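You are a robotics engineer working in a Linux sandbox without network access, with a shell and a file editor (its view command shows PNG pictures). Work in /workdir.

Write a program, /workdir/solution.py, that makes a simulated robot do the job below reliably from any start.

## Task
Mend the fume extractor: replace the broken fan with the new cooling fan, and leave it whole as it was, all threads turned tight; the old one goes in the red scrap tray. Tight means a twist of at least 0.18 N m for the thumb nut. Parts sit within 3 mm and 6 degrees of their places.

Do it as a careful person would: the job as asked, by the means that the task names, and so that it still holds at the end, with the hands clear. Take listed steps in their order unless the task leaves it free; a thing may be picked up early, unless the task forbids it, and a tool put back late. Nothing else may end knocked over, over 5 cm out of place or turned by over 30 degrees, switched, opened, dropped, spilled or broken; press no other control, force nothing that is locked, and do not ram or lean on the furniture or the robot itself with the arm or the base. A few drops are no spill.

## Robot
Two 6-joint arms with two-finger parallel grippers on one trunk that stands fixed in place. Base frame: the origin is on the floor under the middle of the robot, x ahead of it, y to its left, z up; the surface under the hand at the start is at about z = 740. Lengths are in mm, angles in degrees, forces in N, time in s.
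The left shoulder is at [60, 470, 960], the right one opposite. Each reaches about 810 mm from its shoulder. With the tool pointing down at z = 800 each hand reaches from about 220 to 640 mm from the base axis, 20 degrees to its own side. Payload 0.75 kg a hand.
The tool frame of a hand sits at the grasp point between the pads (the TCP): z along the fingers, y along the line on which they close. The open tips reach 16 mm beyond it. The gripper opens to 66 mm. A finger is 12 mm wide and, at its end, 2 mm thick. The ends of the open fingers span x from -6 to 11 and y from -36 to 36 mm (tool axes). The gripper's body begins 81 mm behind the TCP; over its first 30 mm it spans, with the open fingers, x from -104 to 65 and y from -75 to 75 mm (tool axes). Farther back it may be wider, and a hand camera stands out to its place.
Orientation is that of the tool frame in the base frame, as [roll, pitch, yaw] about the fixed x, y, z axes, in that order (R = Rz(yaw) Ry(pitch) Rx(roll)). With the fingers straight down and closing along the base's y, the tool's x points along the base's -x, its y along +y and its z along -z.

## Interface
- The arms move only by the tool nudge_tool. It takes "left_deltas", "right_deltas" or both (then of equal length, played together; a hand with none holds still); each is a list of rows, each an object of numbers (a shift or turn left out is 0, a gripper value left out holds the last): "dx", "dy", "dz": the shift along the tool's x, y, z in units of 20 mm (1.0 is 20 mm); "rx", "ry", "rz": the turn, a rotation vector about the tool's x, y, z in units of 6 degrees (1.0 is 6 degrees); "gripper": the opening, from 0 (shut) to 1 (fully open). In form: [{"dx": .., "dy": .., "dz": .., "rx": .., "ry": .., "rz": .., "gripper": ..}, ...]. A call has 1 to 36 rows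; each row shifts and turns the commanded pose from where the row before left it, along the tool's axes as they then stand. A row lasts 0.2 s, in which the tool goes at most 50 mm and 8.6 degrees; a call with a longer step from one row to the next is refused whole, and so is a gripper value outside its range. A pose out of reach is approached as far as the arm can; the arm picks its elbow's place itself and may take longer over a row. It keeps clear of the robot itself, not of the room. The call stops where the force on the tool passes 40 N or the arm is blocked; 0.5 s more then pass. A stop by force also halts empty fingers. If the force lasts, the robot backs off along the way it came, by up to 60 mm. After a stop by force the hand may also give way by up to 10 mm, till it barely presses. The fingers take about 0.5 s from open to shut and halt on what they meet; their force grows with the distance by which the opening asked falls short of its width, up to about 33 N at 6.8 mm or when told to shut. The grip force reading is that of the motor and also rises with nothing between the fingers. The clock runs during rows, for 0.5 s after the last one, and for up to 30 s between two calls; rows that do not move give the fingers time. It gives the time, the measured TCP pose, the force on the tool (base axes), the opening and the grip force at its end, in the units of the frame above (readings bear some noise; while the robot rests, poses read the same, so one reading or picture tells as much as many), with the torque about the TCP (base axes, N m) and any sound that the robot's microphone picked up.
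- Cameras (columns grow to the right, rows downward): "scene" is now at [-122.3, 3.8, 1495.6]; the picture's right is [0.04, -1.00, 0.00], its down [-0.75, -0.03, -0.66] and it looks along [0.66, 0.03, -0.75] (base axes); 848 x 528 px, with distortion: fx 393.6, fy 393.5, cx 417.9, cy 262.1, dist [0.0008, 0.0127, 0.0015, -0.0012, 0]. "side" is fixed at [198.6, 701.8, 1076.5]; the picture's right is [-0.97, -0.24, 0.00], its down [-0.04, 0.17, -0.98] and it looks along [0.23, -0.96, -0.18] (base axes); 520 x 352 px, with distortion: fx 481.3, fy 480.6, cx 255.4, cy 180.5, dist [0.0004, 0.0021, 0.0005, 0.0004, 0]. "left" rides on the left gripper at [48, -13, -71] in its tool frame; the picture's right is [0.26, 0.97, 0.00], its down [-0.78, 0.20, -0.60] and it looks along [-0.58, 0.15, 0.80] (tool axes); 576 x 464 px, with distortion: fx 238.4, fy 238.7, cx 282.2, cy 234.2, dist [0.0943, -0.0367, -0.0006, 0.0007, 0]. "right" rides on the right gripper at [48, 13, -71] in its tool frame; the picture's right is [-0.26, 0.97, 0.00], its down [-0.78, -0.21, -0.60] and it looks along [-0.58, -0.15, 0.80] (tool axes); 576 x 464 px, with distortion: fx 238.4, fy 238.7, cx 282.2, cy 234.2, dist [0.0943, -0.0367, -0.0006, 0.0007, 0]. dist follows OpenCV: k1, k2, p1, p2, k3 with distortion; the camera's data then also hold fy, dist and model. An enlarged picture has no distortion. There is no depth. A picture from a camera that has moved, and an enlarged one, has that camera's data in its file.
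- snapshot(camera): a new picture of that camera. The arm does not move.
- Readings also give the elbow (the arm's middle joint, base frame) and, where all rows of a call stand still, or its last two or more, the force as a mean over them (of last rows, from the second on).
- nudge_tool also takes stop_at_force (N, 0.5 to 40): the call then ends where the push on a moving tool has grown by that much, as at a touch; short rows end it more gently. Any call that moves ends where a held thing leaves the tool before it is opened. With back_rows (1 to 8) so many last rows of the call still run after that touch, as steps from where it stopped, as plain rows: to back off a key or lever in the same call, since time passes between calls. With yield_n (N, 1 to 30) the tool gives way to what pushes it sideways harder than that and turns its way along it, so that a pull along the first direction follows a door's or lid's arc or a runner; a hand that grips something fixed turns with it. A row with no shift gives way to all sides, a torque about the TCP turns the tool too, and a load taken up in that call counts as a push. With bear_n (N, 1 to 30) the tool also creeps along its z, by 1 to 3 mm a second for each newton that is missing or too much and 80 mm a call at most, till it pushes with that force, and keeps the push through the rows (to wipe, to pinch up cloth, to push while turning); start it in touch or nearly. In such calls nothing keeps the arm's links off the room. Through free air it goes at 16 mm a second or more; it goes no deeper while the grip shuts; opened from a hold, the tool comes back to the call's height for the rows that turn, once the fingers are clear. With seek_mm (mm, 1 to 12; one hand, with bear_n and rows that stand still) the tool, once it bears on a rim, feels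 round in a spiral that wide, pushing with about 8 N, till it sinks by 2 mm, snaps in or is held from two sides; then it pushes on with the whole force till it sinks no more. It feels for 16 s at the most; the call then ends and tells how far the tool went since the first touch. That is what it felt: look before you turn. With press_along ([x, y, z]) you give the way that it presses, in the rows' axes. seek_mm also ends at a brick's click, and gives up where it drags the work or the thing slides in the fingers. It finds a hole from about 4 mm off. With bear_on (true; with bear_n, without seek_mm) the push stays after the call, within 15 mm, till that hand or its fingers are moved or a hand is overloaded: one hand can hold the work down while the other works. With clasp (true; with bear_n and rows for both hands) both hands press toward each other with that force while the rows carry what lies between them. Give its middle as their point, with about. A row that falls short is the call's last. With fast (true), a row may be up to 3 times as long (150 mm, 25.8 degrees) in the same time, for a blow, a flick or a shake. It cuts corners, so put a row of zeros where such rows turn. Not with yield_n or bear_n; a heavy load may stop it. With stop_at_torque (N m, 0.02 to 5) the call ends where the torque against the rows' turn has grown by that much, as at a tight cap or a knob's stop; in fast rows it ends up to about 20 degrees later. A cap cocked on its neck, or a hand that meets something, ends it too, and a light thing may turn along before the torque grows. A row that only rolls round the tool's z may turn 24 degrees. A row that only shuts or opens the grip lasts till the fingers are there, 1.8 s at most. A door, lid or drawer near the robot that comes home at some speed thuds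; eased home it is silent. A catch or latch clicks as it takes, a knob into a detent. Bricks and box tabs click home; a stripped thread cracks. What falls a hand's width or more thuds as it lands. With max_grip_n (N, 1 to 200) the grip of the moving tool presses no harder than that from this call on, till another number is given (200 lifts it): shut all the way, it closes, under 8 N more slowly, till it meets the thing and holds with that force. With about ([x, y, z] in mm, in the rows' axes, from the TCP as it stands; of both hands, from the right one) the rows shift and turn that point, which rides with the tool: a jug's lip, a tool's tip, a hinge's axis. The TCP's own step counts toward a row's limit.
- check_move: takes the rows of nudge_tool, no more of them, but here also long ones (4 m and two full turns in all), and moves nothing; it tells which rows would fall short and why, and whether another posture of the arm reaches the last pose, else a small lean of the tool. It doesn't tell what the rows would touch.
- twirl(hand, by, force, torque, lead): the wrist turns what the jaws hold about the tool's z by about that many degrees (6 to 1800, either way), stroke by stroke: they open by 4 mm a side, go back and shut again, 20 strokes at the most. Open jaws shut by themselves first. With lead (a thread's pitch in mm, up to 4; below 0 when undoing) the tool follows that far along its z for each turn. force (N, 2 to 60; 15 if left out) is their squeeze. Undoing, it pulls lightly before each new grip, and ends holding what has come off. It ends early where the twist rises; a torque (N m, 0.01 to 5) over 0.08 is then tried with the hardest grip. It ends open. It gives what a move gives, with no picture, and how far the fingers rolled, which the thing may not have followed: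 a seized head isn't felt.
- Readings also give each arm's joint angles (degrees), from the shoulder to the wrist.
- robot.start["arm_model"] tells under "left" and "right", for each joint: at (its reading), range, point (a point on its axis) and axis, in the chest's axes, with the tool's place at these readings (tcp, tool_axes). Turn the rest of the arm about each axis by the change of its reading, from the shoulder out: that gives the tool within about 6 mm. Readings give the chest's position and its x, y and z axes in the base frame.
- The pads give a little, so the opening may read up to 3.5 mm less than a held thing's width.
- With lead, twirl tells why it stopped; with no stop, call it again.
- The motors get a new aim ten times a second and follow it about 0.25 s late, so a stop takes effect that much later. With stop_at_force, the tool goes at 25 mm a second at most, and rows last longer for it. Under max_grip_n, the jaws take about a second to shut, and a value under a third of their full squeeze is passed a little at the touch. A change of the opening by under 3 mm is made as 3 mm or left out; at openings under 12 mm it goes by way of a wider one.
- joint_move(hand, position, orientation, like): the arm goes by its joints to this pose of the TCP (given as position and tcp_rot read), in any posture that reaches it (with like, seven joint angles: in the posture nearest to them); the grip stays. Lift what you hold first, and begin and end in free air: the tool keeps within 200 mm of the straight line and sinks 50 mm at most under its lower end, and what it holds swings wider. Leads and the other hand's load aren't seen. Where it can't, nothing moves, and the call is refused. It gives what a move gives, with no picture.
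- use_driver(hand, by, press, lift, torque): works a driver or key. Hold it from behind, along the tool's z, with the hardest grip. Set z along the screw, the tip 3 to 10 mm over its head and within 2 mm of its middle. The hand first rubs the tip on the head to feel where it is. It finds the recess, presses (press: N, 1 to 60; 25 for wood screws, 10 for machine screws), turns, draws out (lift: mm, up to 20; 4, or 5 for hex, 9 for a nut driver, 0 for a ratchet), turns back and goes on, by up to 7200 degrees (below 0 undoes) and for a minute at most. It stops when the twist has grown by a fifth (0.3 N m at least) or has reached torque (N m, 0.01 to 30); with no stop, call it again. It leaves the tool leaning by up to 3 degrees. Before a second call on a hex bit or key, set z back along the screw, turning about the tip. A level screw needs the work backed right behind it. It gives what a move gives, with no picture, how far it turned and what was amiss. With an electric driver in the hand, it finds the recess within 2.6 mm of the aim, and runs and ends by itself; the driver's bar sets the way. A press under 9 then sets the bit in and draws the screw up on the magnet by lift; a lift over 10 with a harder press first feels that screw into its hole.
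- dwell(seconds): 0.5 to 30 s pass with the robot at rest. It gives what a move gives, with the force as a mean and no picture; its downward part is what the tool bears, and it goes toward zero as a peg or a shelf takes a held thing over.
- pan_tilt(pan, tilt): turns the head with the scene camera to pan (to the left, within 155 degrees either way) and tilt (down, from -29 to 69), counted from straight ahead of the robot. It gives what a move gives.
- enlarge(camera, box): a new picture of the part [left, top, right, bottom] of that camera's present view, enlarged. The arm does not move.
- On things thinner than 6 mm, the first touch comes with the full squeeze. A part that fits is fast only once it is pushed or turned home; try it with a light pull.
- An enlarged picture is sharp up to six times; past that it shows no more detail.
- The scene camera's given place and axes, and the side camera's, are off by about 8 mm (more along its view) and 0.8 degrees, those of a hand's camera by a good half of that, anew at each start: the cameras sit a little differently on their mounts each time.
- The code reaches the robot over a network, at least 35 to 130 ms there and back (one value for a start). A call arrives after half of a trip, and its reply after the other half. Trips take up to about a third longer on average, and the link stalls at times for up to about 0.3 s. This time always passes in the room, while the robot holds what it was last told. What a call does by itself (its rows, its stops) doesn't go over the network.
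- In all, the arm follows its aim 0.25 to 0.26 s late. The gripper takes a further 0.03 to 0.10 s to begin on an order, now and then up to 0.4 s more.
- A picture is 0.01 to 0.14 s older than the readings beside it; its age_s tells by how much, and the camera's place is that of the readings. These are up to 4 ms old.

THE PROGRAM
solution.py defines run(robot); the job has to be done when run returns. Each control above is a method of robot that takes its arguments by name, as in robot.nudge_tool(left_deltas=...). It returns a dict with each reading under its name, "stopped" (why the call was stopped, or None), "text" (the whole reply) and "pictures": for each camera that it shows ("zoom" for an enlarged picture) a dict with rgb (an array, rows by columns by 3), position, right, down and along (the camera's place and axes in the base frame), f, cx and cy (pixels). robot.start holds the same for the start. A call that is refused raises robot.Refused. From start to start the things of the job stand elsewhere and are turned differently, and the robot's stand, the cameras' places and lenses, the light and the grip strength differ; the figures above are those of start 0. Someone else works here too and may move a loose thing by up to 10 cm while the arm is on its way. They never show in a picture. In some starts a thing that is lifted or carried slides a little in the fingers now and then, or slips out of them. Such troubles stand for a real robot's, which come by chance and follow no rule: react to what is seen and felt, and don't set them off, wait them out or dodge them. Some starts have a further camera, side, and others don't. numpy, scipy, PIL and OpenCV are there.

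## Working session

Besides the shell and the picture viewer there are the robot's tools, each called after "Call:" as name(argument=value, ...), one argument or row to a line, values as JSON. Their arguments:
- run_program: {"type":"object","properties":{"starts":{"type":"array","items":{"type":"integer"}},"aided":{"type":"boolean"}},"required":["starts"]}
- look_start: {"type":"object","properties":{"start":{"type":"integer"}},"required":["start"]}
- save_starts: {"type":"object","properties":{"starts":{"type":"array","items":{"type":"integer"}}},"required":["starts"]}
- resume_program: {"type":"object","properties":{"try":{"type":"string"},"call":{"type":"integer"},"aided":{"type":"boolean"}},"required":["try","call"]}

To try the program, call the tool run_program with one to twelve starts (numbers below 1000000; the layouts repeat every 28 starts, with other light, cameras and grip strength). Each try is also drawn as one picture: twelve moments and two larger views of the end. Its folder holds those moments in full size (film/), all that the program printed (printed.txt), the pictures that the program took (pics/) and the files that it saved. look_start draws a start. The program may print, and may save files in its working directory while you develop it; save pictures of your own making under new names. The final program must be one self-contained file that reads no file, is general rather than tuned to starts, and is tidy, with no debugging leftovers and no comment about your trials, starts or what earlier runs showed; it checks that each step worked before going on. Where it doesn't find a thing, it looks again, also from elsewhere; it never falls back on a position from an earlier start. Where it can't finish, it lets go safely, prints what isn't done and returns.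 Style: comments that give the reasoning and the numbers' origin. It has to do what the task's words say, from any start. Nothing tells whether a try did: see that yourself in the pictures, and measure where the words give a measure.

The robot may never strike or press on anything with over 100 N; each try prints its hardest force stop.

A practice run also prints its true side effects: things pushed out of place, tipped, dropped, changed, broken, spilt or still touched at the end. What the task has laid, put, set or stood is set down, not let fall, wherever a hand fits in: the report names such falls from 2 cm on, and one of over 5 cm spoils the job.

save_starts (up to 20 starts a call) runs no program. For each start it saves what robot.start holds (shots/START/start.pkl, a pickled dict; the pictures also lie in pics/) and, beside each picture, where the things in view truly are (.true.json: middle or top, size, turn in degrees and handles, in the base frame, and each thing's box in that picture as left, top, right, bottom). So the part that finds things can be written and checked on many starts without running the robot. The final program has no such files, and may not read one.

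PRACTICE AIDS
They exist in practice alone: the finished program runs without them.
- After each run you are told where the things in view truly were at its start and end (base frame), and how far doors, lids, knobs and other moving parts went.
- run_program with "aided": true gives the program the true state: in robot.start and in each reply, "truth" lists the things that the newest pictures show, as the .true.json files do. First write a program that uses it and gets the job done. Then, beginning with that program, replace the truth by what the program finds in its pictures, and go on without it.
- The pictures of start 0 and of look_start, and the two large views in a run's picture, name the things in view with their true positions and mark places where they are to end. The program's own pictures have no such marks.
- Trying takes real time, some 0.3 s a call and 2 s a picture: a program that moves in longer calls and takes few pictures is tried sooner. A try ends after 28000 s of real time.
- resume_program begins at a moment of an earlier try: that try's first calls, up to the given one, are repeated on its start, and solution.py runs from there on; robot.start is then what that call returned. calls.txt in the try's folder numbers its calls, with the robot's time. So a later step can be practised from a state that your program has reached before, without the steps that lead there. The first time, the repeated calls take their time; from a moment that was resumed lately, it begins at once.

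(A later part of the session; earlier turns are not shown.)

View /workdir/pics/m0.png

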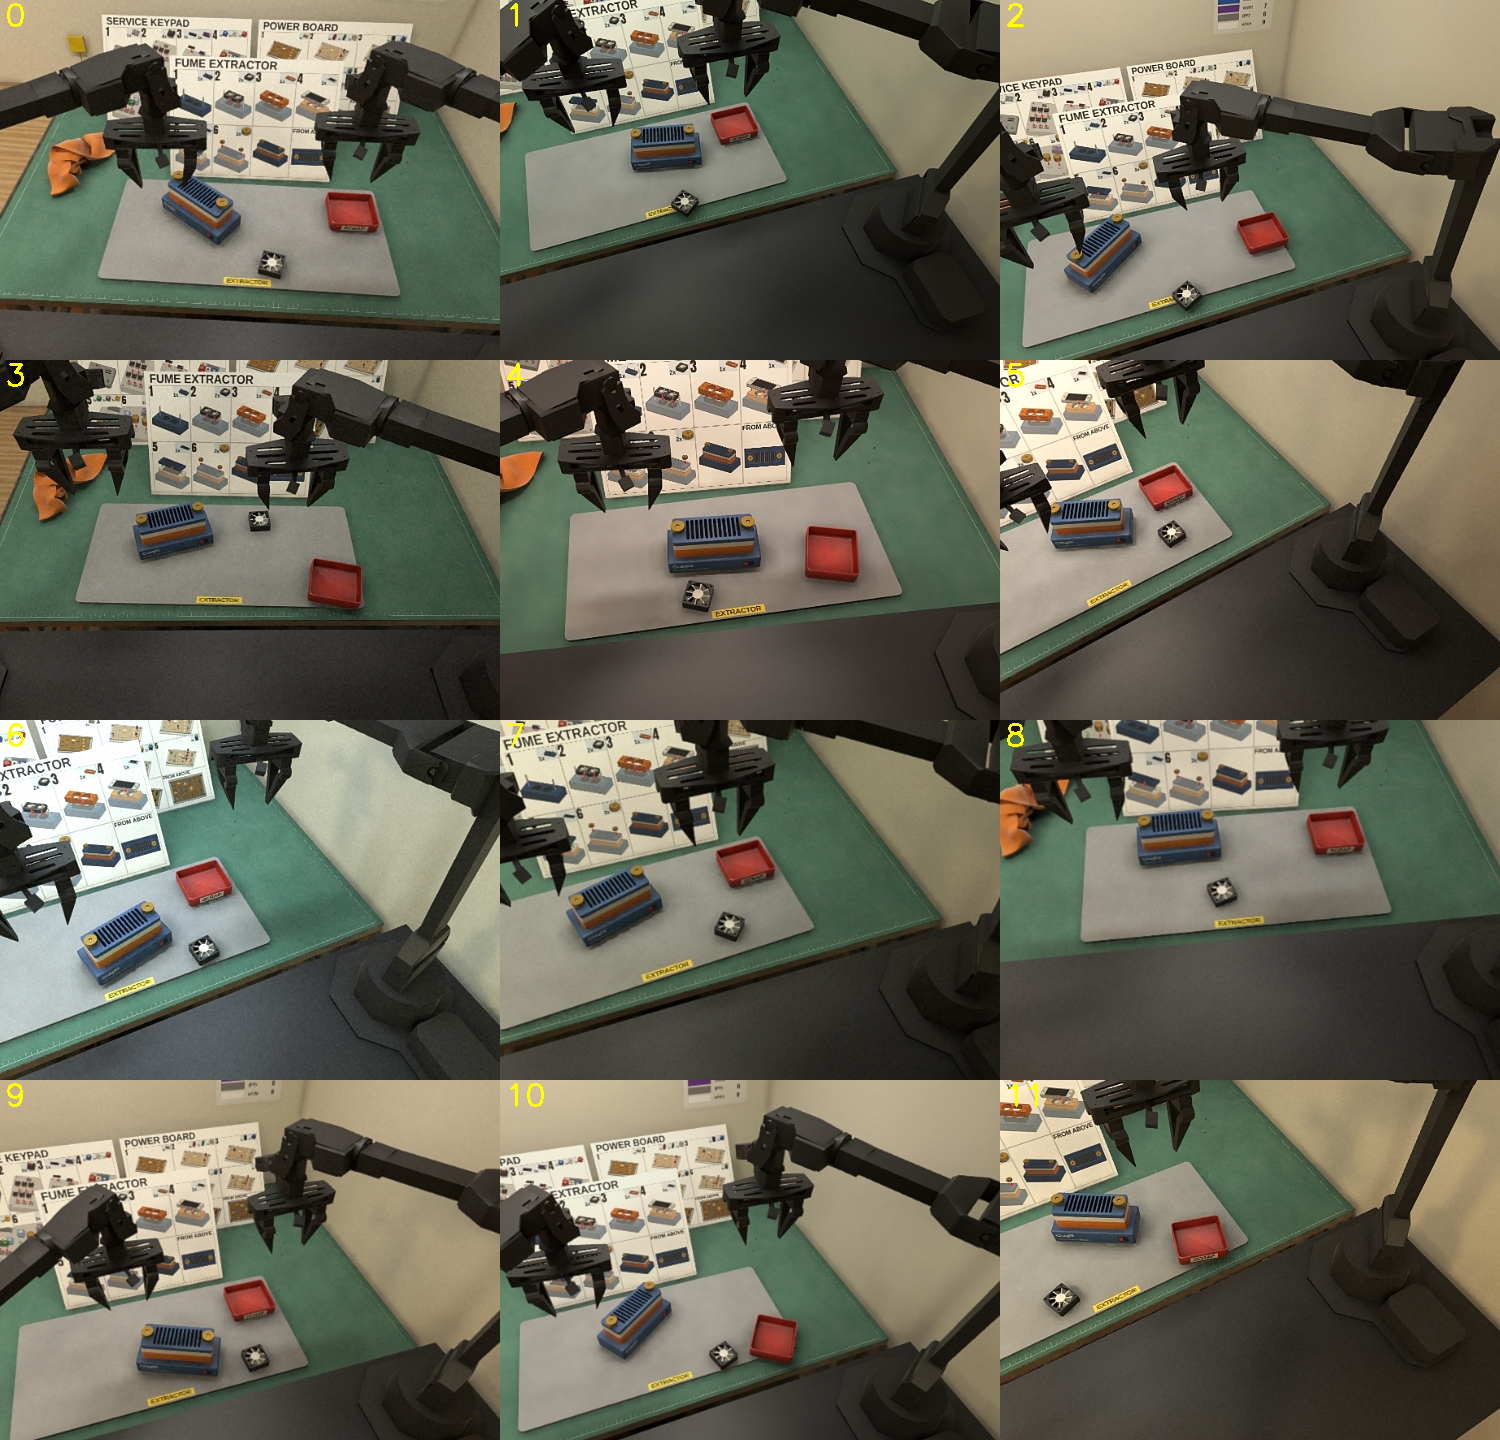

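View /workdir/pics/m1.png

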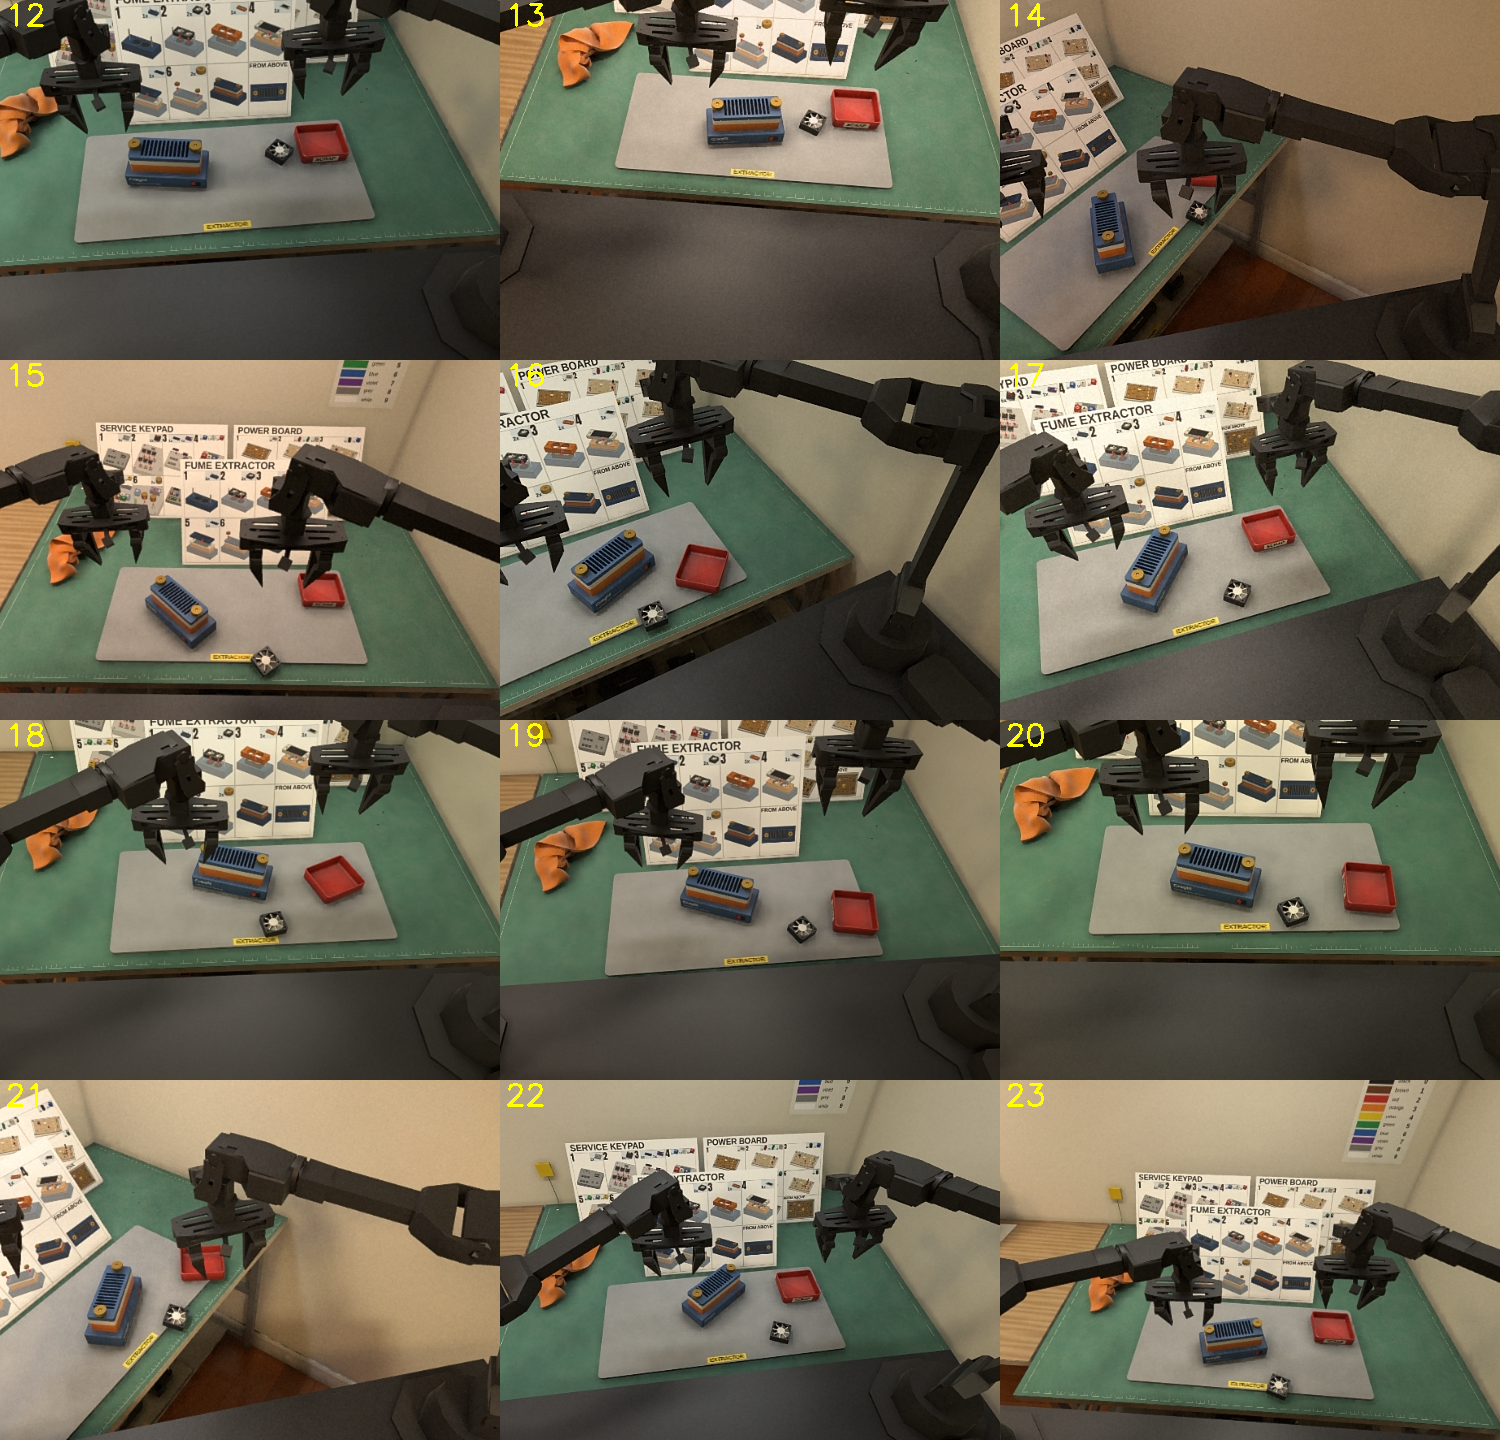

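```bash
mkdir -p /workdir/dev; cd /workdir; cat > dev/base.py <<'EOF'
import numpy as np, cv2, pickle, json, time
from scipy.spatial.transform import Rotation as Rot
np.set_printoptions(precision=2, suppress=True, linewidth=200)

def rpy(r): return Rot.from_euler('xyz', r, degrees=True).as_matrix()
def down(yaw): return Rot.from_euler('z', yaw, degrees=True).as_matrix() @ np.diag([-1., 1, -1])
def pose(r, h): return np.array(r[h+'_position'], float), rpy(r[h+'_tcp_rot'])
def rows_between(p0, R0, p1, R1, step=30., turn=7., grip=None, n=None):
    rv = Rot.from_matrix(R0.T @ R1).as_rotvec()
    n = n or max(1, int(np.ceil(max(np.linalg.norm(p1-p0)/step, np.degrees(np.linalg.norm(rv))/turn))))
    rows = []
    for i in range(n):
        Ri = R0 @ Rot.from_rotvec(rv*i/n).as_matrix()
        d = Ri.T @ (p1-p0)/n/20
        w = np.degrees(rv)/n/6
        row = dict(dx=d[0], dy=d[1], dz=d[2], rx=w[0], ry=w[1], rz=w[2])
        if grip is not None: row['gripper'] = grip
        rows.append({k: float(v) for k, v in row.items()})
    return rows
def project(pic, P):
    d = np.atleast_2d(P) - pic['position']
    z = d @ pic['along']; x = d @ pic['right']/z; y = d @ pic['down']/z
    k = pic.get('dist')
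    if k is not None:
        r2 = x*x+y*y; s = 1+k[0]*r2+k[1]*r2**2+k[4]*r2**3
        x, y = x*s+2*k[2]*x*y+k[3]*(r2+2*x*x), y*s+k[2]*(r2+2*y*y)+2*k[3]*x*y
    return np.stack([pic['f']*x+pic['cx'], pic.get('fy', pic['f'])*y+pic['cy']], 1)
EOF
cat dev/base.py > solution.py; cat >> solution.py <<'EOF'

def run(robot):
    r = robot.start
    print([a for a in dir(robot) if not a.startswith('_')])
    print(json.dumps(r.get('truth'))[:3000])
    pl, Rl = pose(r, 'left'); pr, Rr = pose(r, 'right')
    tl = np.array([330., 330, 1030]); tr = np.array([330., -400, 1030])
    r = robot.nudge_tool(left_deltas=rows_between(pl, Rl, tl, down(0), n=10), right_deltas=rows_between(pr, Rr, tr, down(0), n=10))
    print(r['text']); print(r.keys(), r['pictures'].keys())
    for i in range(3):
        r = robot.nudge_tool(left_deltas=[{}], right_deltas=[{}])
        print(r['time_s'], r['left_position'], r['left_tcp_rot'], r['right_position'], r['right_tcp_rot'], r['left_wrist_force'], r['right_wrist_force'])
    r = robot.snapshot(camera='scene'); print(r['text'])
    r = robot.enlarge(camera='scene', box=[365, 110, 555, 245]); print(r['text'])
    print({k: (v if k != 'rgb' else v.shape) for k, v in r['pictures']['zoom'].items()})
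    r = robot.enlarge(camera='scene', box=[365, 125, 460, 190])
    r = robot.enlarge(camera='scene', box=[450, 125, 555, 190])
    r = robot.enlarge(camera='scene', box=[350, 220, 450, 310])
    print({k: (v if k != 'rgb' else v.shape) for k, v in r['pictures']['zoom'].items()})
    r = robot.enlarge(camera='scene', box=[440, 295, 505, 350])
    print({k: (v if k != 'rgb' else v.shape) for k, v in r['pictures']['zoom'].items()})
    r = robot.enlarge(camera='side', box=[80, 230, 250, 350])
    r = robot.dwell(seconds=0.5); print(r['text'])
EOF
```

```text
(no output)
```

Call:
run_program(
  starts=[0],
  aided=true,
)

```text
start 0: the program ran to its end; ended at 7 s after 12 calls; force stops 0; side effects: none; picture: runs/003_start0/film.png
truly, at the start (base frame, mm): fume extractor base middle [479.0, 77.0, 797.0], turned -127.0 degrees; cooling fan middle [346.0, -87.0, 758.0], turned 75.0 degrees; fan shroud middle [479.0, 77.0, 800.0], turned -127.0 degrees; carbon filter middle [479.0, 77.0, 818.0], turned -127.0 degrees; intake grille middle [479.0, 77.0, 830.0], turned -127.0 degrees; thumb nut middle [519.0, 129.0, 842.0], turned -127.0 degrees; thumb nut middle [440.0, 26.0, 842.0], turned -127.0 degrees; red scrap tray top [501.0, -282.0, 752.0], turned -91.0 degrees; red scrap tray middle [501.0, -282.0, 763.0], turned -91.0 degrees; grey parts board middle [445.0, -37.0, 744.0], turned -91.0 degrees; fume extractor leaflet middle [715.0, -40.0, 873.0], turned -90.0 degrees
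truly, at the end (base frame, mm): fume extractor base middle [479.0, 77.0, 797.0], turned -127.0 degrees; cooling fan middle [346.0, -87.0, 758.0], turned 75.0 degrees; fan shroud middle [479.0, 77.0, 800.0], turned -127.0 degrees; carbon filter middle [479.0, 77.0, 818.0], turned -127.0 degrees; intake grille middle [479.0, 77.0, 830.0], turned -127.0 degrees; thumb nut middle [519.0, 129.0, 842.0], turned -127.0 degrees; thumb nut middle [440.0, 26.0, 842.0], turned -127.0 degrees; red scrap tray top [501.0, -282.0, 752.0], turned -91.0 degrees; red scrap tray middle [501.0, -282.0, 763.0], turned -91.0 degrees; orange cloth middle [654.0, 427.0, 766.0], its own corners [[540.0, 469.0, 741.0], [680.0, 443.0, 741.0], [796.0, 349.0, 741.0], [598.0, 468.0, 800.0]], 19% lying open
, 0.0, 1.0]]
head pan, tilt: [2.6, 49.0]
dict_keys(['stopped', 'text', 'time_s', 'left_position', 'left_tcp_rot', 'left_wrist_force', 'left_torque', 'left_finger_gap', 'left_finger_force', 'left_joint angles', 'left_elbow', 'right_position', 'right_tcp_rot', 'right_wrist_force', 'right_torque', 'right_finger_gap', 'right_finger_force', 'right_joint angles', 'right_elbow', "left joints allow a turn about the tool's z of", "right joints allow a turn about the tool's z of", 'chest position', 'chest axes', 'head pan, tilt', 'truth', 'pictures']) dict_keys([])
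3.5 [330.0, 329.6, 1027.3] [-179.8, -0.4, 179.9] [330.9, -399.1, 1026.8] [179.8, -0.4, -179.9] [4.5, -3.1, 1.6] [3.9, 2.0, 1.9]
4.4 [329.9, 329.6, 1027.2] [-179.8, -0.4, 179.9] [330.8, -399.1, 1026.7] [179.8, -0.4, -179.9] [3.4, -1.9, 0.9] [4.9, 1.5, 1.2]
5.2 [329.8, 329.7, 1027.2] [-179.8, -0.4, 179.9] [330.7, -399.1, 1026.7] [179.8, -0.4, -179.9] [3.9, -2.5, 1.1] [3.5, 1.2, 1.4]
taken
3.89 times; it has an f, cx and cy of its own
{'position': array([-122.3,    3.8, 1495.6]), 'right': array([ 0.04, -1.  ,  0.  ]), 'down': array([-0.75, -0.03, -0.66]), 'along': array([ 0.66,  0.03, -0.75]), 'f': 1532.7, 'cx': 259.4, 'cy': 593.4, 'age_s': 0.041, 'rgb': (527, 848, 3)}
{'position': array([-122.3,    3.8, 1495.6]), 'right': array([ 0.04, -1.  ,  0.  ]), 'down': array([-0.75, -0.03, -0.66]), 'along': array([ 0.66,  0.03, -0.75]), 'f': 2301.2, 'cx': 528.4, 'cy': 246.4, 'age_s': 0.018, 'rgb': (527, 848, 3)}
{'position': array([-122.3,    3.8, 1495.6]), 'right': array([ 0.04, -1.  ,  0.  ]), 'down': array([-0.75, -0.03, -0.66]), 'along': array([ 0.66,  0.03, -0.75]), 'f': 3775.2, 'cx': -100.2, 'cy': -315.7, 'age_s': 0.028, 'rgb': (527, 848, 3)}
time_s: 7.0
left_position: [329.7, 329.8, 1027.2]
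left_tcp_rot: [-179.8, -0.4, 179.9]
left_wrist_force: [4.8, -1.8, 0.3]
left_mean force: [3.78, -2.04, 1.05]
left_torque: [0.1, 0.08, 0.0]
left_finger_gap: 66.0
left_finger_force: 0.0
left_joint angles: [27.2, -9.8, 0.0, 107.2, 0.4, 82.8, 27.0]
left_elbow: [66.9, 467.1, 1265.9]
right_position: [330.5, -399.2, 1026.6]
right_tcp_rot: [179.8, -0.4, -179.9]
right_wrist_force: [3.1, 0.5, 0.3]
right_mean force: [4.21, 1.35, 1.3]
right_torque: [-0.03, 0.09, -0.01]
right_finger_gap: 66.0
right_finger_force: 0.1
right_joint angles: [14.4, -14.4, 0.0, 111.8, 0.3, 82.9, 14.2]
right_elbow: [44.0, -474.0, 1265.0]
chest position: [0.1, 0.1, 960.0]
chest axes: [[1.0, 0.0, 0.0], [0.0, 1.0, 0.0], [0.0, 0.0, 1.0]]
head pan, tilt: [2.6, 49.0]
```

```bash
cd /workdir; ls -R runs | head -60; cat runs/003_start0/calls.txt; head -c 7000 runs/003_start0/printed.txt | tail -c 4500; head -1 runs/003_start0/printed.txt; cat runs/003_start0/pics/*zoom.json | head -c 600
```

```text
runs:
003_start0

runs/003_start0:
calls.txt
film
film.png
pics
printed.txt
solution.py

runs/003_start0/film:
00_0s.png
01_0s.png
02_5s.png
03_5s.png
04_5s.png
05_5s.png
06_5s.png
07_5s.png
08_5s.png
09_5s.png
10_7s.png
11_7s.png

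runs/003_start0/pics:
000_left.json
000_left.png
000_right.json
000_right.png
000_scene.json
000_scene.png
000_side.json
000_side.png
006_scene.json
006_scene.png
007_zoom.json
007_zoom.png
008_zoom.json
008_zoom.png
009_zoom.json
009_zoom.png
010_zoom.json
010_zoom.png
011_zoom.json
011_zoom.png
012_zoom.json
012_zoom.png
1 2.7 s nudge_tool
2 3.5 s nudge_tool
3 4.4 s nudge_tool
4 5.2 s nudge_tool
5 5.2 s snapshot
6 5.3 s enlarge
7 5.5 s enlarge
8 5.6 s enlarge
9 5.7 s enlarge
10 5.8 s enlarge
11 5.9 s enlarge
12 7.0 s dwell
 "size": [152.0, 58.0, 24.0], "yaw": -127.0, "tilt": 0, "foot_top_z": [788.0, 812.0]}, {"name": "carbon filter", "centre": [479.0, 77.0, 818.0], "size": [152.0, 58.0, 13.0], "yaw": -127.0, "tilt": 0, "foot_top_z": [812.0, 825.0]}, {"name": "intake grille", "centre": [479.0, 77.0, 830.0], "size": [152.0, 58.0, 10.0], "yaw": -127.0, "tilt": 0, "foot_top_z": [825.0, 835.0]}, {"name": "thumb nut", "centre": [519.0, 129.0, 842.0], "size": [26.0, 26.0, 14.0], "yaw": -127.0, "tilt": 0, "foot_top_z": [835.0, 849.0]}, {"name": "thumb nut", "centre": [440.0, 26.0, 842.0], "size": [26.0, 26.0, 14.0], "yaw": -127.0, "tilt": 0, "foot_top_z": [835.0, 849.0]}, {"name": "red scrap tray", "top": [501.0, -282.0, 752.0], "size": [102.0, 92.0], "yaw": -91.0}, {"name": "red scrap tray", "centre": [501.0, -282.0, 763.0], "size": [110.0, 100.0, 30.0], "yaw": -91.0, "tilt": 0, "foot_top_z": [748.0, 778.0]}, {"name": "grey parts board", "centre": [445.0, -37.0, 744.0], "size": [640.0, 300.0, 8.0], "yaw": -91.0, "tilt": 0, "foot_top_z": [740.0, 748.0]}, {"name": "fume extractor leaflet", "centre": [715.0, -40.0, 873.0], "size": [420.0, 193.0, 265.0], "yaw": -90.0, "tilt": 0, "foot_top_z": [740.0, 1005.0]}]
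time_s: 2.7
left_position: [330.7, 328.5, 1027.6]
left_tcp_rot: [-179.9, -0.4, 179.9]
left_wrist_force: [4.8, -2.6, 0.8]
left_torque: [0.12, 0.01, 0.01]
left_finger_gap: 66.0
left_finger_force: 0.1
left_joint angles: [27.4, -9.6, 0.0, 106.9, 0.3, 83.0, 27.2]
left_elbow: [68.1, 466.1, 1265.9]
right_position: [331.6, -398.9, 1027.0]
right_tcp_rot: [179.8, -0.4, -179.9]
right_wrist_force: [5.4, 1.3, 1.2]
right_torque: [-0.05, 0.18, -0.02]
right_finger_gap: 66.0
right_finger_force: 0.0
right_joint angles: [14.5, -14.1, 0.0, 111.6, 0.3, 82.9, 14.3]
right_elbow: [45.1, -474.0, 1265.0]
left joints allow a turn about the tool's z of: [200.0, -140.0]
right joints allow a turn about the tool's z of: [160.0, -190.0]
chest position: [0.1, 0.1, 960.0]
chest axes: [[1.0, 0.0, 0.0], [0.0, 1.0, 0.0], [0.0, 0.0, 1.0]]
head pan, tilt: [2.6, 49.0]
dict_keys(['stopped', 'text', 'time_s', 'left_position', 'left_tcp_rot', 'left_wrist_force', 'left_torque', 'left_finger_gap', 'left_finger_force', 'left_joint angles', 'left_elbow', 'right_position', 'right_tcp_rot', 'right_wrist_force', 'right_torque', 'right_finger_gap', 'right_finger_force', 'right_joint angles', 'right_elbow', "left joints allow a turn about the tool's z of", "right joints allow a turn about the tool's z of", 'chest position', 'chest axes', 'head pan, tilt', 'truth', 'pictures']) dict_keys([])
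3.5 [330.0, 329.6, 1027.3] [-179.8, -0.4, 179.9] [330.9, -399.1, 1026.8] [179.8, -0.4, -179.9] [4.5, -3.1, 1.6] [3.9, 2.0, 1.9]
4.4 [329.9, 329.6, 1027.2] [-179.8, -0.4, 179.9] [330.8, -399.1, 1026.7] [179.8, -0.4, -179.9] [3.4, -1.9, 0.9] [4.9, 1.5, 1.2]
5.2 [329.8, 329.7, 1027.2] [-179.8, -0.4, 179.9] [330.7, -399.1, 1026.7] [179.8, -0.4, -179.9] [3.9, -2.5, 1.1] [3.5, 1.2, 1.4]
taken
3.89 times; it has an f, cx and cy of its own
{'position': array([-122.3,    3.8, 1495.6]), 'right': array([ 0.04, -1.  ,  0.  ]), 'down': array([-0.75, -0.03, -0.66]), 'along': array([ 0.66,  0.03, -0.75]), 'f': 1532.7, 'cx': 259.4, 'cy': 593.4, 'age_s': 0.041, 'rgb': (527, 848, 3)}
{'position': array([-122.3,    3.8, 1495.6]), 'right': array([ 0.04, -1.  ,  0.  ]), 'down': array([-0.75, -0.03, -0.66]), 'along': array([ 0.66,  0.03, -0.75]), 'f': 2301.2, 'cx': 528.4, 'cy': 246.4, 'age_s': 0.018, 'rgb': (527, 848, 3)}
{'position': array([-122.3,    3.8, 1495.6]), 'right': array([ 0.04, -1.  ,  0.  ]), 'down': array([-0.75, -0.03, -0.66]), 'along': array([ 0.66,  0.03, -0.75]), 'f': 3775.2, 'cx': -100.2, 'cy': -315.7, 'age_s': 0.028, 'rgb': (527, 848, 3)}
time_s: 7.0
left_position: [329.7, 329.8, 1027.2]
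left_tcp_rot: [-179.8, -0.4, 179.9]
left_wrist_force: [4.8, -1.8, 0.3]
left_mean force: [3.78, -2.04, 1.05]
left_torque: [0.1, 0.08, 0.0]
left_finger_gap: 66.0
left_finger_force: 0.0
left_joint angles: [27.2, -9.8, 0.0, 107.2, 0.4, 82.8, 27.0]
left_elbow: [66.9, 467.1, 1265.9]
right_position: [330.5, -399.2, 1026.6]
right_tcp_rot: [179.8, -0.4, -179.9]
right_wrist_force: [3.1, 0.5, 0.3]
right_mean force: [4.21, 1.35, 1.3]
right_torque: [-0.03, 0.09, -0.01]
right_finger_gap: 66.0
right_finger_force: 0.1
right_joint angles: [14.4, -14.4, 0.0, 111.8, 0.3, 82.9, 14.2]
right_elbow: [44.0, -474.0, 1265.0]
chest position: [0.1, 0.1, 960.0]
chest axes: [[1.0, 0.0, 0.0], [0.0, 1.0, 0.0], [0.0, 0.0, 1.0]]
head pan, tilt: [2.6, 49.0]
['Refused', 'start']
{"position": [-122.3, 3.8, 1495.6], "right": [0.045, -0.999, 0.0], "down": [-0.7541, -0.034, -0.6559], "along": [0.6552, 0.0295, -0.7549], "f": 1532.7, "cx": 259.4, "cy": 593.4, "age_s": 0.041}{"position": [-122.3, 3.8, 1495.6], "right": [0.045, -0.999, 0.0], "down": [-0.7541, -0.034, -0.6559], "along": [0.6552, 0.0295, -0.7549], "f": 3178.2, "cx": 466.9, "cy": 1109.2, "age_s": 0.017}{"position": [-122.3, 3.8, 1495.6], "right": [0.045, -0.999, 0.0], "down": [-0.7541, -0.034, -0.6559], "along": [0.6552, 0.0295, -0.7549], "f": 3172.4, "cx": -259.4, "cy": 1108.0, "age_s": 0.018}{"position": [-122
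```

View /workdir/runs/003_start0/pics/007_zoom.png

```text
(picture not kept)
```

```bash
cd /workdir; python3 -c "
import cv2,numpy as np
a=[cv2.imread(f'runs/003_start0/pics/{i:03d}_zoom.png') for i in (8,9,10,11)]
cv2.imwrite('pics/a.png',np.vstack([np.hstack(a[:2]),np.hstack(a[2:])]))"
```

```text
(no output)
```

View /workdir/pics/a.png

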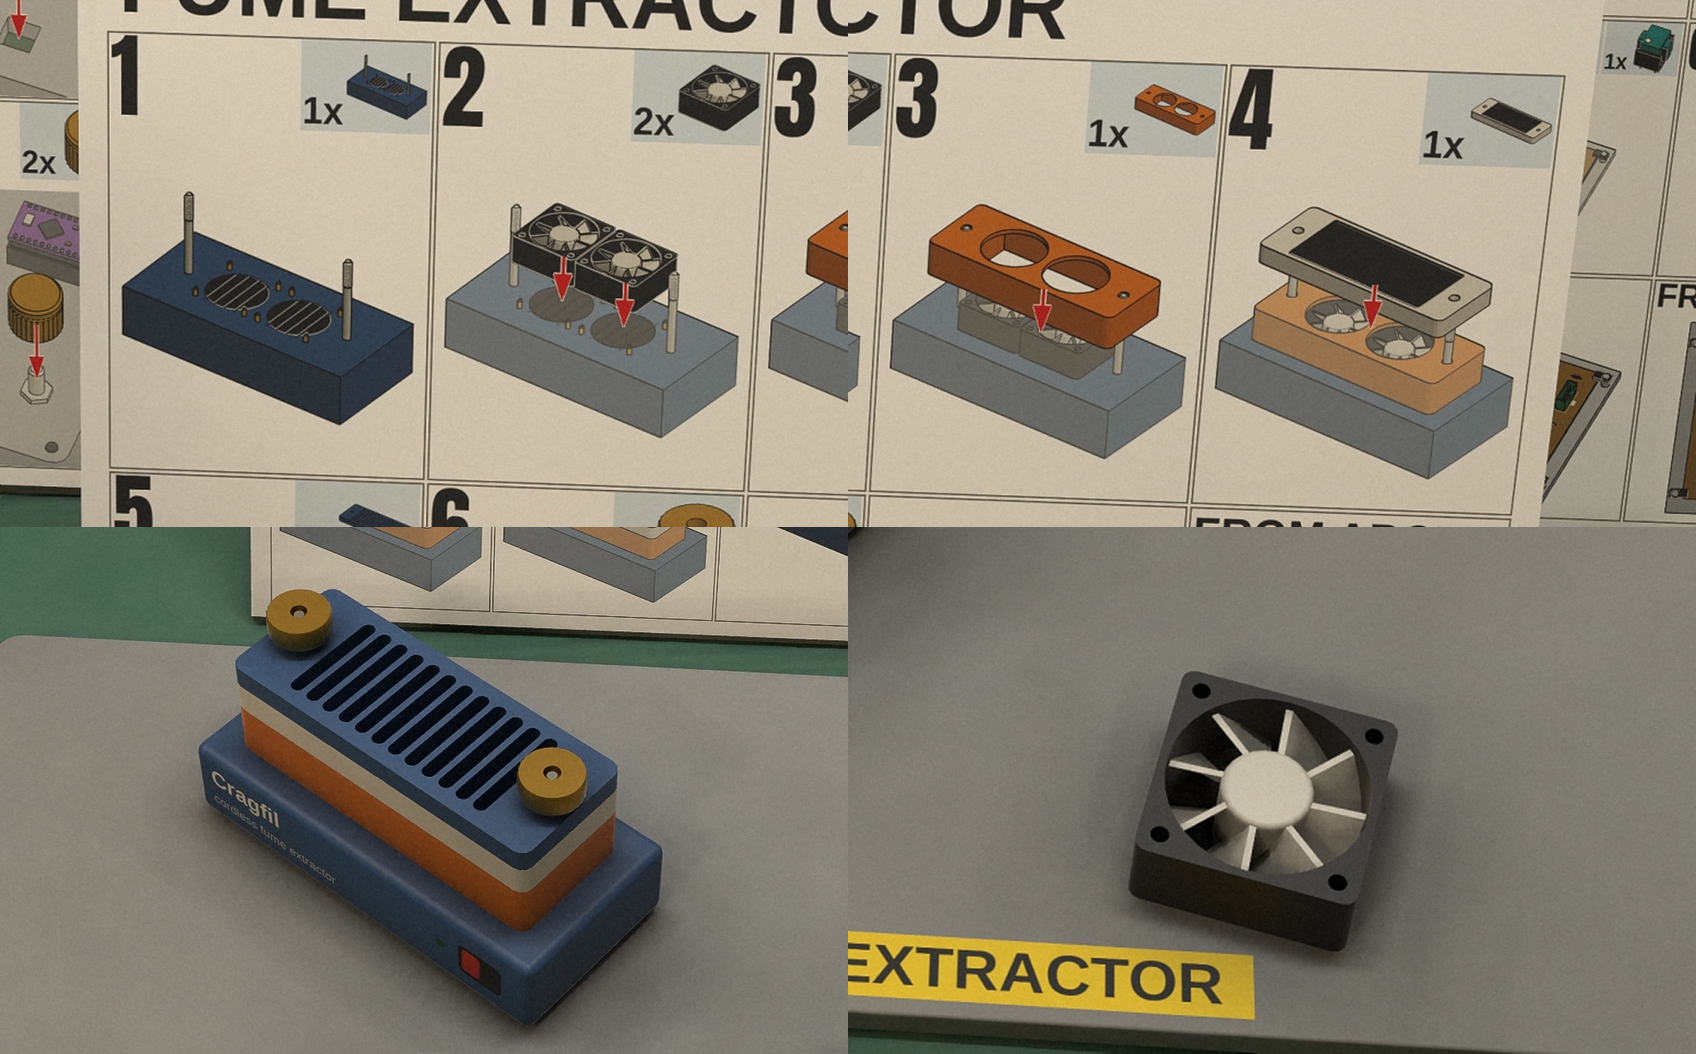

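```bash
cd /workdir; cat > dev/truth0.py <<'EOF'
import json,glob,numpy as np
def truth(s):
    T={}
    for f in glob.glob(f'/workdir/shots/{s}/pics/*.true.json'):
        for t in json.load(open(f))['things']:
            if 'centre' in t: T[t['name']]=t
    return T
EOF
python3 -c "
import sys; sys.path.insert(0,'dev')
from truth0 import *
L=np.array([60,470]);R=np.array([60,-470])
for s in range(28):
    T=truth(s); b=T['fume extractor base']; c=np.array(b['centre'][:2]); a=np.radians(b['yaw']); u=np.array([np.cos(a),np.sin(a)])
    f=lambda p:'%3d/%3d'%(np.linalg.norm(p-L),np.linalg.norm(p-R))
    tr=T.get('red scrap tray')
    bd=T['grey parts board']; ab=np.radians(bd['yaw']); Rb=np.array([[np.cos(ab),np.sin(ab)],[-np.sin(ab),np.cos(ab)]])
    print('%2d'%s,c,'%4d'%b['yaw'],'nutL',f(c-65*u),'mid',f(c),'nutR',f(c+65*u),'fan',f(np.array(T['cooling fan']['centre'][:2])),'tray',f(np.array(tr['centre'][:2])) if tr else None,'on board',(Rb@(c-bd['centre'][:2])).round(), T['cooling fan']['tilt'])
"

```

```text
 0 [479.  77.] -127 nutL 571/754 mid 574/689 nutR 585/624 fan 626/478 tray 871/479 on board [-115.   32.] 0
 1 [461. -62.] -101 nutL 624/627 mid 666/572 nutR 711/519 fan 592/464 tray 857/488 on board [41. 23.] 0
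 2 [468.  71.]  -50 nutL 506/695 mid 570/677 nutR 635/666 fan 612/447 tray 876/379 on board [-128.   22.] 0
 3 [461. 110.]  -74 nutL 485/748 mid 538/705 nutR 594/665 fan 728/583 tray 773/339 on board [-115.   28.] 0
 4 [387. -53.]  -92 nutL 564/583 mid 616/529 nutR 671/478 fan 535/509 tray 809/345 on board [-28.  -3.] 0
 5 [474. -84.] -117 nutL 665/627 mid 691/566 nutR 722/505 fan 770/386 tray 881/477 on board [38. 30.] 0
 6 [400. -75.]  -74 nutL 580/559 mid 642/521 nutR 705/488 fan 744/366 tray 888/481 on board [ 23. -49.] 0
 7 [460.  27.]  -72 nutL 538/675 mid 596/637 nutR 656/604 fan 721/404 tray 871/485 on board [-62.  30.] 0
 8 [460.  19.]  -89 nutL 555/682 mid 602/631 nutR 653/583 fan 594/487 tray 896/417 on board [-109.   65.] 0
 9 [343. -79.] -111 nutL 576/545 mid 617/482 nutR 662/420 fan 748/324 tray 852/436 on board [ 39. -52.] 0
10 [481. -49.]  -53 nutL 603/607 mid 668/595 nutR 733/589 fan 743/363 tray 866/292 on board [-42.  33.] 0
11 [478. -74.] -121 nutL 665/638 mid 686/575 nutR 712/513 fan 495/595 tray 774/344 on board [37. 50.] 0
12 [451.  63.]  -97 nutL 525/718 mid 564/661 nutR 607/605 fan 793/507 tray 889/476 on board [-119.   13.] 0
13 [426. -14.]  -82 nutL 550/631 mid 606/584 nutR 664/542 fan 763/491 tray 876/481 on board [-26. -19.] 0
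14 [481.  97.]    5 nutL 519/664 mid 562/706 nutR 609/750 fan 751/580 tray None on board [-69. -36.] 12
15 [414.  89.] -134 nutL 520/725 mid 520/661 nutR 527/598 fan 631/422 tray 876/481 on board [-129.  -31.] 13
16 [480. -95.]  -67 nutL 641/587 mid 704/563 nutR 767/545 fan 667/438 tray 829/395 on board [ 47. -11.] 0
17 [410. -45.]  -37 nutL 561/551 mid 622/550 nutR 684/557 fan 722/361 tray 905/419 on board [-53.  11.] 0
18 [471. -80.] -107 nutL 650/623 mid 686/566 nutR 726/511 fan 689/413 tray 886/421 on board [-37.  34.] 0
19 [408. -42.] -111 nutL 584/613 mid 619/551 nutR 658/490 fan 742/345 tray 881/305 on board [-46.  29.] 0
20 [405.   4.] -105 nutL 541/647 mid 579/586 nutR 622/526 fan 682/415 tray 857/365 on board [-58. -32.] 0
21 [496.  93.]  -18 nutL 517/692 mid 576/712 nutR 636/736 fan 644/581 tray 812/644 on board [ 45. -28.] 14
22 [442. -82.]  -51 nutL 606/555 mid 671/544 nutR 736/541 fan 759/337 tray 898/423 on board [-7. 45.] 0
23 [421.   7.]  -77 nutL 528/641 mid 587/598 nutR 646/558 fan 634/431 tray 875/480 on board [-46. -27.] 0
24 [443.  94.] -106 nutL 508/743 mid 536/681 nutR 570/620 fan 641/452 tray 819/418 on board [-109.  -43.] 12
25 [434.   6.]  -56 nutL 531/628 mid 595/605 nutR 660/588 fan 712/430 tray 905/474 on board [-78. -10.] 0
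26 [388.  56.]  -89 nutL 478/675 mid 528/619 nutR 581/566 fan 745/595 tray 909/465 on board [-138.  -46.] 0
27 [454. -79.]  -58 nutL 610/572 mid 675/555 nutR 740/544 fan 632/426 tray 854/384 on board [27.  7.] 0
```

Call:
look_start(
  start=14,
)

```text
time_s: 0.0
left_position: [359.6, 212.8, 1010.1]
left_tcp_rot: [179.4, -0.6, 179.9]
left_wrist_force: [-0.3, 0.4, 0.0]
left_torque: [0.0, -0.01, 0.01]
left_finger_gap: 66.0
left_finger_force: 0.0
left_joint angles: [40.7, 8.0, 0.0, 89.5, 0.0, 83.4, 40.5]
left_elbow: [135.9, 404.9, 1249.0]
right_position: [276.5, -82.4, 1057.6]
right_tcp_rot: [-179.2, -0.3, -179.8]
right_wrist_force: [-0.2, 0.5, 0.5]
right_torque: [0.0, 0.02, 0.08]
right_finger_gap: 66.0
right_finger_force: 0.1
right_joint angles: [60.9, 17.8, 0.0, 66.5, -0.1, 96.6, 60.6]
right_elbow: [132.1, -340.0, 1228.1]
chest position: [0.1, -0.0, 960.0]
chest axes: [[1.0, 0.0, 0.0], [0.0, 1.0, 0.0], [0.0, 0.0, 1.0]]
head pan, tilt: [-12.5, 46.3]
pictures: runs/004_start14/pics/000_scene.png, runs/004_start14/pics/000_right.png, runs/004_start14/pics/000_left.png, runs/004_start14/pics/000_side.png
```

View /workdir/runs/004_start14/pics/000_scene.png

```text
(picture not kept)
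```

View /workdir/runs/004_start14/pics/000_side.png

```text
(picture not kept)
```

```bash
cd /workdir; cat >> dev/base.py <<'EOF'

class Arm:
    def __init__(s, robot): s.robot = robot; s.r = robot.start; s.log = []
    def call(s, name, **kw):
        r = getattr(s.robot, name)(**kw)
        if 'left_position' in r: s.r = r
        return r
    def nudge(s, h, rows, **kw):
        return s.call('nudge_tool', **{h+'_deltas': rows}, **kw)
    def goto(s, h, p, R, grip=None, tol=0.6, n=4, step=30., show=False, **kw):
        p = np.array(p, float)
        for i in range(n):
            p0, R0 = pose(s.r, h)
            e = np.linalg.norm(p-p0); a = np.degrees(Rot.from_matrix(R0.T@R).magnitude())
            if show: print('  goto', i, p-p0, np.degrees(Rot.from_matrix(R@R0.T).as_rotvec()))
            if i and e < tol and a < 0.4: break
            rows = rows_between(p0, R0, p, R, step=step, grip=grip)
            for k in range(0, len(rows), 34):
                r = s.nudge(h, rows[k:k+34]+[{}, {}], **kw)
                if r['stopped']: print('stopped', r['stopped']); return r
        return s.r
    def say(s, h, tag=''):
        r = s.r
        print(tag, r['time_s'], r[h+'_position'], r[h+'_tcp_rot'], 'F', r.get(h+'_mean force', r[h+'_wrist_force']), 'T', r[h+'_torque'], 'gap', r[h+'_finger_gap'], r[h+'_finger_force'], r['stopped'], [l for l in r['text'].split('\n') if not l.startswith(('left', 'right', 'chest', 'head', 'time'))])
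    def snap(s, cam, tag, box=None):
        r = s.robot.snapshot(camera=cam) if box is None else s.robot.enlarge(camera=cam, box=[int(b) for b in box])
        pic = r['pictures'][cam if box is None else 'zoom']
        s.log.append(dict(tag=tag, cam=cam, pic=pic, r={k: v for k, v in s.r.items() if k not in ('pictures',)}, truth=r.get('truth')))
        pickle.dump(s.log[-1], open('%03d_%s.pkl' % (len(s.log), tag), 'wb'))
        return pic
def things(r, name):
    return [t for t in r['truth'] if t['name'] == name and 'centre' in t]
EOF
cat dev/base.py > solution.py; cat >> solution.py <<'EOF'

def run(robot):
    A = Arm(robot)
    A.goto('right', [330, -400, 1030], down(0), n=1)
    A.goto('left', [330, 170, 900], down(0), show=True)
    for g in (1, 0.6, 0.3, 0):
        A.nudge('left', [dict(gripper=g), {}, {}]); A.say('left', 'g')
        A.snap('left', 'fing%d' % (g*10))
    A.snap('left', 'fingz', [200, 120, 400, 280])
    A.goto('left', [400, -20, 950], down(0), grip=1, n=1)
    A.goto('right', [330, -130, 860], down(0), show=True, n=0)
    A.goto('left', [440, 26, 950], down(0), grip=1, show=True)
    A.snap('left', 'a')
    for yaw in (-37, -80, 0, 53, 100):
        A.goto('left', [440, 26, 885], down(yaw), show=True); A.say('left')
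        A.snap('left', 'n%d' % yaw)
    for yaw in (53, -37):
        A.goto('left', [479, 77, 930], down(yaw), show=True); A.say('left')
        A.snap('left', 'c%d' % yaw)
    A.goto('left', [479, 77, 885], down(-37), show=True); A.say('left')
    A.snap('left', 'd')
    A.snap('scene', 's', [330, 150, 480, 310])
    A.goto('right', [346, -87, 900], down(-15), show=True, n=2)
    A.goto('right', [346, -87, 810], down(-15), show=True)
    A.snap('right', 'f')
    A.snap('right', 'fz', [180, 20, 420, 220])
    A.goto('right', [380, -250, 900], down(0), show=True)
    for g in (1, 0.6, 0.3, 0):
        A.nudge('right', [dict(gripper=g), {}, {}]); A.say('right', 'g')
        A.snap('right', 'fing%d' % (g*10))
    # small steps: how does friction let the tool follow?
    for d in (0.5, 0.5, 0.5, 0.5, 0.5, 0.5, -0.5, -0.5, -0.5, -0.5, -0.5, -0.5, -0.5, -0.5):
        A.nudge('right', [dict(dx=d/20)]); A.say('right', 'dx %.1f' % d)
    for d in (0.5, 0.5, 0.5, 0.5, 0.5, 0.5, -0.5, -0.5, -0.5, -0.5, -0.5, -0.5, -0.5, -0.5):
        A.nudge('right', [dict(dy=d/20)]); A.say('right', 'dy %.1f' % d)
EOF
```

```text
(no output)
```

Call:
run_program(
  starts=[0],
  aided=true,
)

```text
start 0: the program ran to its end; ended at 113 s after 108 calls; force stops 0; side effects: none; picture: runs/005_start0/film.png
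truly, at the start (base frame, mm): fume extractor base middle [479.0, 77.0, 797.0], turned -127.0 degrees; cooling fan middle [346.0, -87.0, 758.0], turned 75.0 degrees; fan shroud middle [479.0, 77.0, 800.0], turned -127.0 degrees; carbon filter middle [479.0, 77.0, 818.0], turned -127.0 degrees; intake grille middle [479.0, 77.0, 830.0], turned -127.0 degrees; thumb nut middle [519.0, 129.0, 842.0], turned -127.0 degrees; thumb nut middle [440.0, 26.0, 842.0], turned -127.0 degrees; red scrap tray top [501.0, -282.0, 752.0], turned -91.0 degrees; red scrap tray middle [501.0, -282.0, 763.0], turned -91.0 degrees; grey parts board middle [445.0, -37.0, 744.0], turned -91.0 degrees; fume extractor leaflet middle [715.0, -40.0, 873.0], turned -90.0 degrees
truly, at the end (base frame, mm): fume extractor base middle [479.0, 77.0, 797.0], turned -127.0 degrees; cooling fan middle [346.0, -87.0, 758.0], turned 75.0 degrees; fan shroud middle [479.0, 77.0, 800.0], turned -127.0 degrees; carbon filter middle [479.0, 77.0, 818.0], turned -127.0 degrees; intake grille middle [479.0, 77.0, 830.0], turned -127.0 degrees; thumb nut middle [519.0, 129.0, 842.0], turned -127.0 degrees; thumb nut middle [440.0, 26.0, 842.0], turned -127.0 degrees; red scrap tray top [501.0, -282.0, 752.0], turned -91.0 degrees; grey parts board middle [445.0, -37.0, 744.0], turned -91.0 degrees; red scrap tray middle [501.0, -282.0, 763.0], turned -91.0 degrees; fume extractor leaflet middle [715.0, -40.0, 873.0], turned -90.0 degrees; orange cloth middle [654.0, 427.0, 766.0], its own corners [[540.0, 469.0, 741.0], [680.0, 443.0, 741.0], [796.0, 349.0, 741.0], [598.0, 468.0, 800.0]], 19% lying open
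[379.2, -248.3, 902.1] [179.9, 0.2, 180.0] F [3.6, 1.5, -0.5] T [-0.01, -0.04, 0.01] gap 0.0 26.5 None []
dx -0.5 97.5 [379.1, -248.3, 902.1] [179.9, 0.2, 180.0] F [2.8, 1.0, -1.3] T [-0.03, -0.01, 0.0] gap 0.0 25.7 None []
dx -0.5 98.3 [379.1, -248.4, 902.2] [179.9, 0.2, 180.0] F [0.8, 0.6, -1.6] T [0.0, -0.12, 0.01] gap 0.0 25.9 None []
dx -0.5 99.0 [379.2, -248.3, 902.3] [179.9, 0.2, 180.0] F [0.0, 0.9, -0.7] T [0.02, -0.09, -0.04] gap 0.0 26.4 None []
dx -0.5 99.8 [379.2, -248.3, 902.3] [179.8, 0.2, 180.0] F [-0.7, -0.6, -1.2] T [0.07, -0.13, 0.03] gap 0.0 26.0 None []
dx -0.5 100.6 [379.3, -248.3, 902.5] [179.8, 0.3, 180.0] F [-1.7, 0.0, -1.6] T [0.07, -0.13, 0.0] gap 0.0 25.1 None []
dx -0.5 101.4 [379.5, -248.2, 902.9] [179.8, 0.3, 180.0] F [-3.1, -1.8, -1.2] T [0.09, -0.16, 0.04] gap 0.0 25.7 None []
dy 0.5 102.2 [379.7, -248.1, 903.1] [179.8, 0.3, 180.0] F [-2.9, -1.8, -0.3] T [0.01, -0.08, -0.01] gap 0.0 26.0 None []
dy 0.5 103.0 [379.8, -248.1, 903.2] [179.8, 0.3, 180.0] F [-2.4, -1.6, -1.5] T [0.04, -0.08, -0.01] gap 0.0 26.0 None []
dy 0.5 103.8 [380.3, -247.6, 903.8] [179.7, 0.4, 180.0] F [-3.0, -2.5, -0.3] T [0.05, -0.11, 0.04] gap 0.0 25.8 None []
dy 0.5 104.6 [380.5, -247.6, 903.9] [179.7, 0.4, 180.0] F [-2.5, -3.8, -0.7] T [0.13, -0.05, -0.02] gap 0.0 26.2 None []
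dy 0.5 105.4 [380.6, -247.5, 904.1] [179.8, 0.4, 180.0] F [-2.7, -3.4, -1.6] T [0.16, -0.14, 0.0] gap 0.0 25.9 None []
dy 0.5 106.2 [381.0, -246.7, 905.0] [179.7, 0.5, 180.0] F [-3.8, -3.3, -0.5] T [0.14, -0.12, -0.02] gap 0.0 25.7 None []
dy -0.5 107.0 [381.1, -246.6, 905.1] [179.7, 0.5, 180.0] F [-3.7, -1.9, -0.9] T [0.15, -0.12, -0.01] gap 0.0 26.5 None []
dy -0.5 107.8 [381.2, -246.5, 905.1] [179.7, 0.5, 180.0] F [-2.2, -1.6, -0.6] T [0.07, -0.03, 0.0] gap 0.0 25.7 None []
dy -0.5 108.5 [381.2, -246.5, 905.1] [179.7, 0.5, 180.0] F [1.5, 0.8, 0.9] T [0.0, 0.06, -0.04] gap 0.0 25.7 None []
dy -0.5 109.3 [381.1, -246.6, 905.1] [179.7, 0.5, 180.0] F [-1.0, -0.8, 0.0] T [0.07, -0.02, 0.01] gap 0.0 26.0 None []
dy -0.5 110.1 [381.2, -246.6, 905.1] [179.7, 0.5, 180.0] F [-1.2, -0.4, -0.3] T [0.03, -0.02, 0.01] gap 0.0 26.0 None []
dy -0.5 110.9 [381.2, -246.6, 905.1] [179.7, 0.5, -179.9] F [-0.4, 0.2, 0.5] T [0.05, 0.04, -0.02] gap 0.0 25.4 None []
dy -0.5 111.7 [381.2, -246.7, 905.0] [179.7, 0.5, -179.9] F [0.5, 1.4, 0.5] T [0.0, 0.05, -0.05] gap 0.0 26.0 None []
dy -0.5 112.5 [380.8, -247.3, 904.7] [179.8, 0.4, -179.9] F [2.8, 2.9, 1.6] T [-0.05, 0.13, 0.01] gap 0.0 25.8 None []
```

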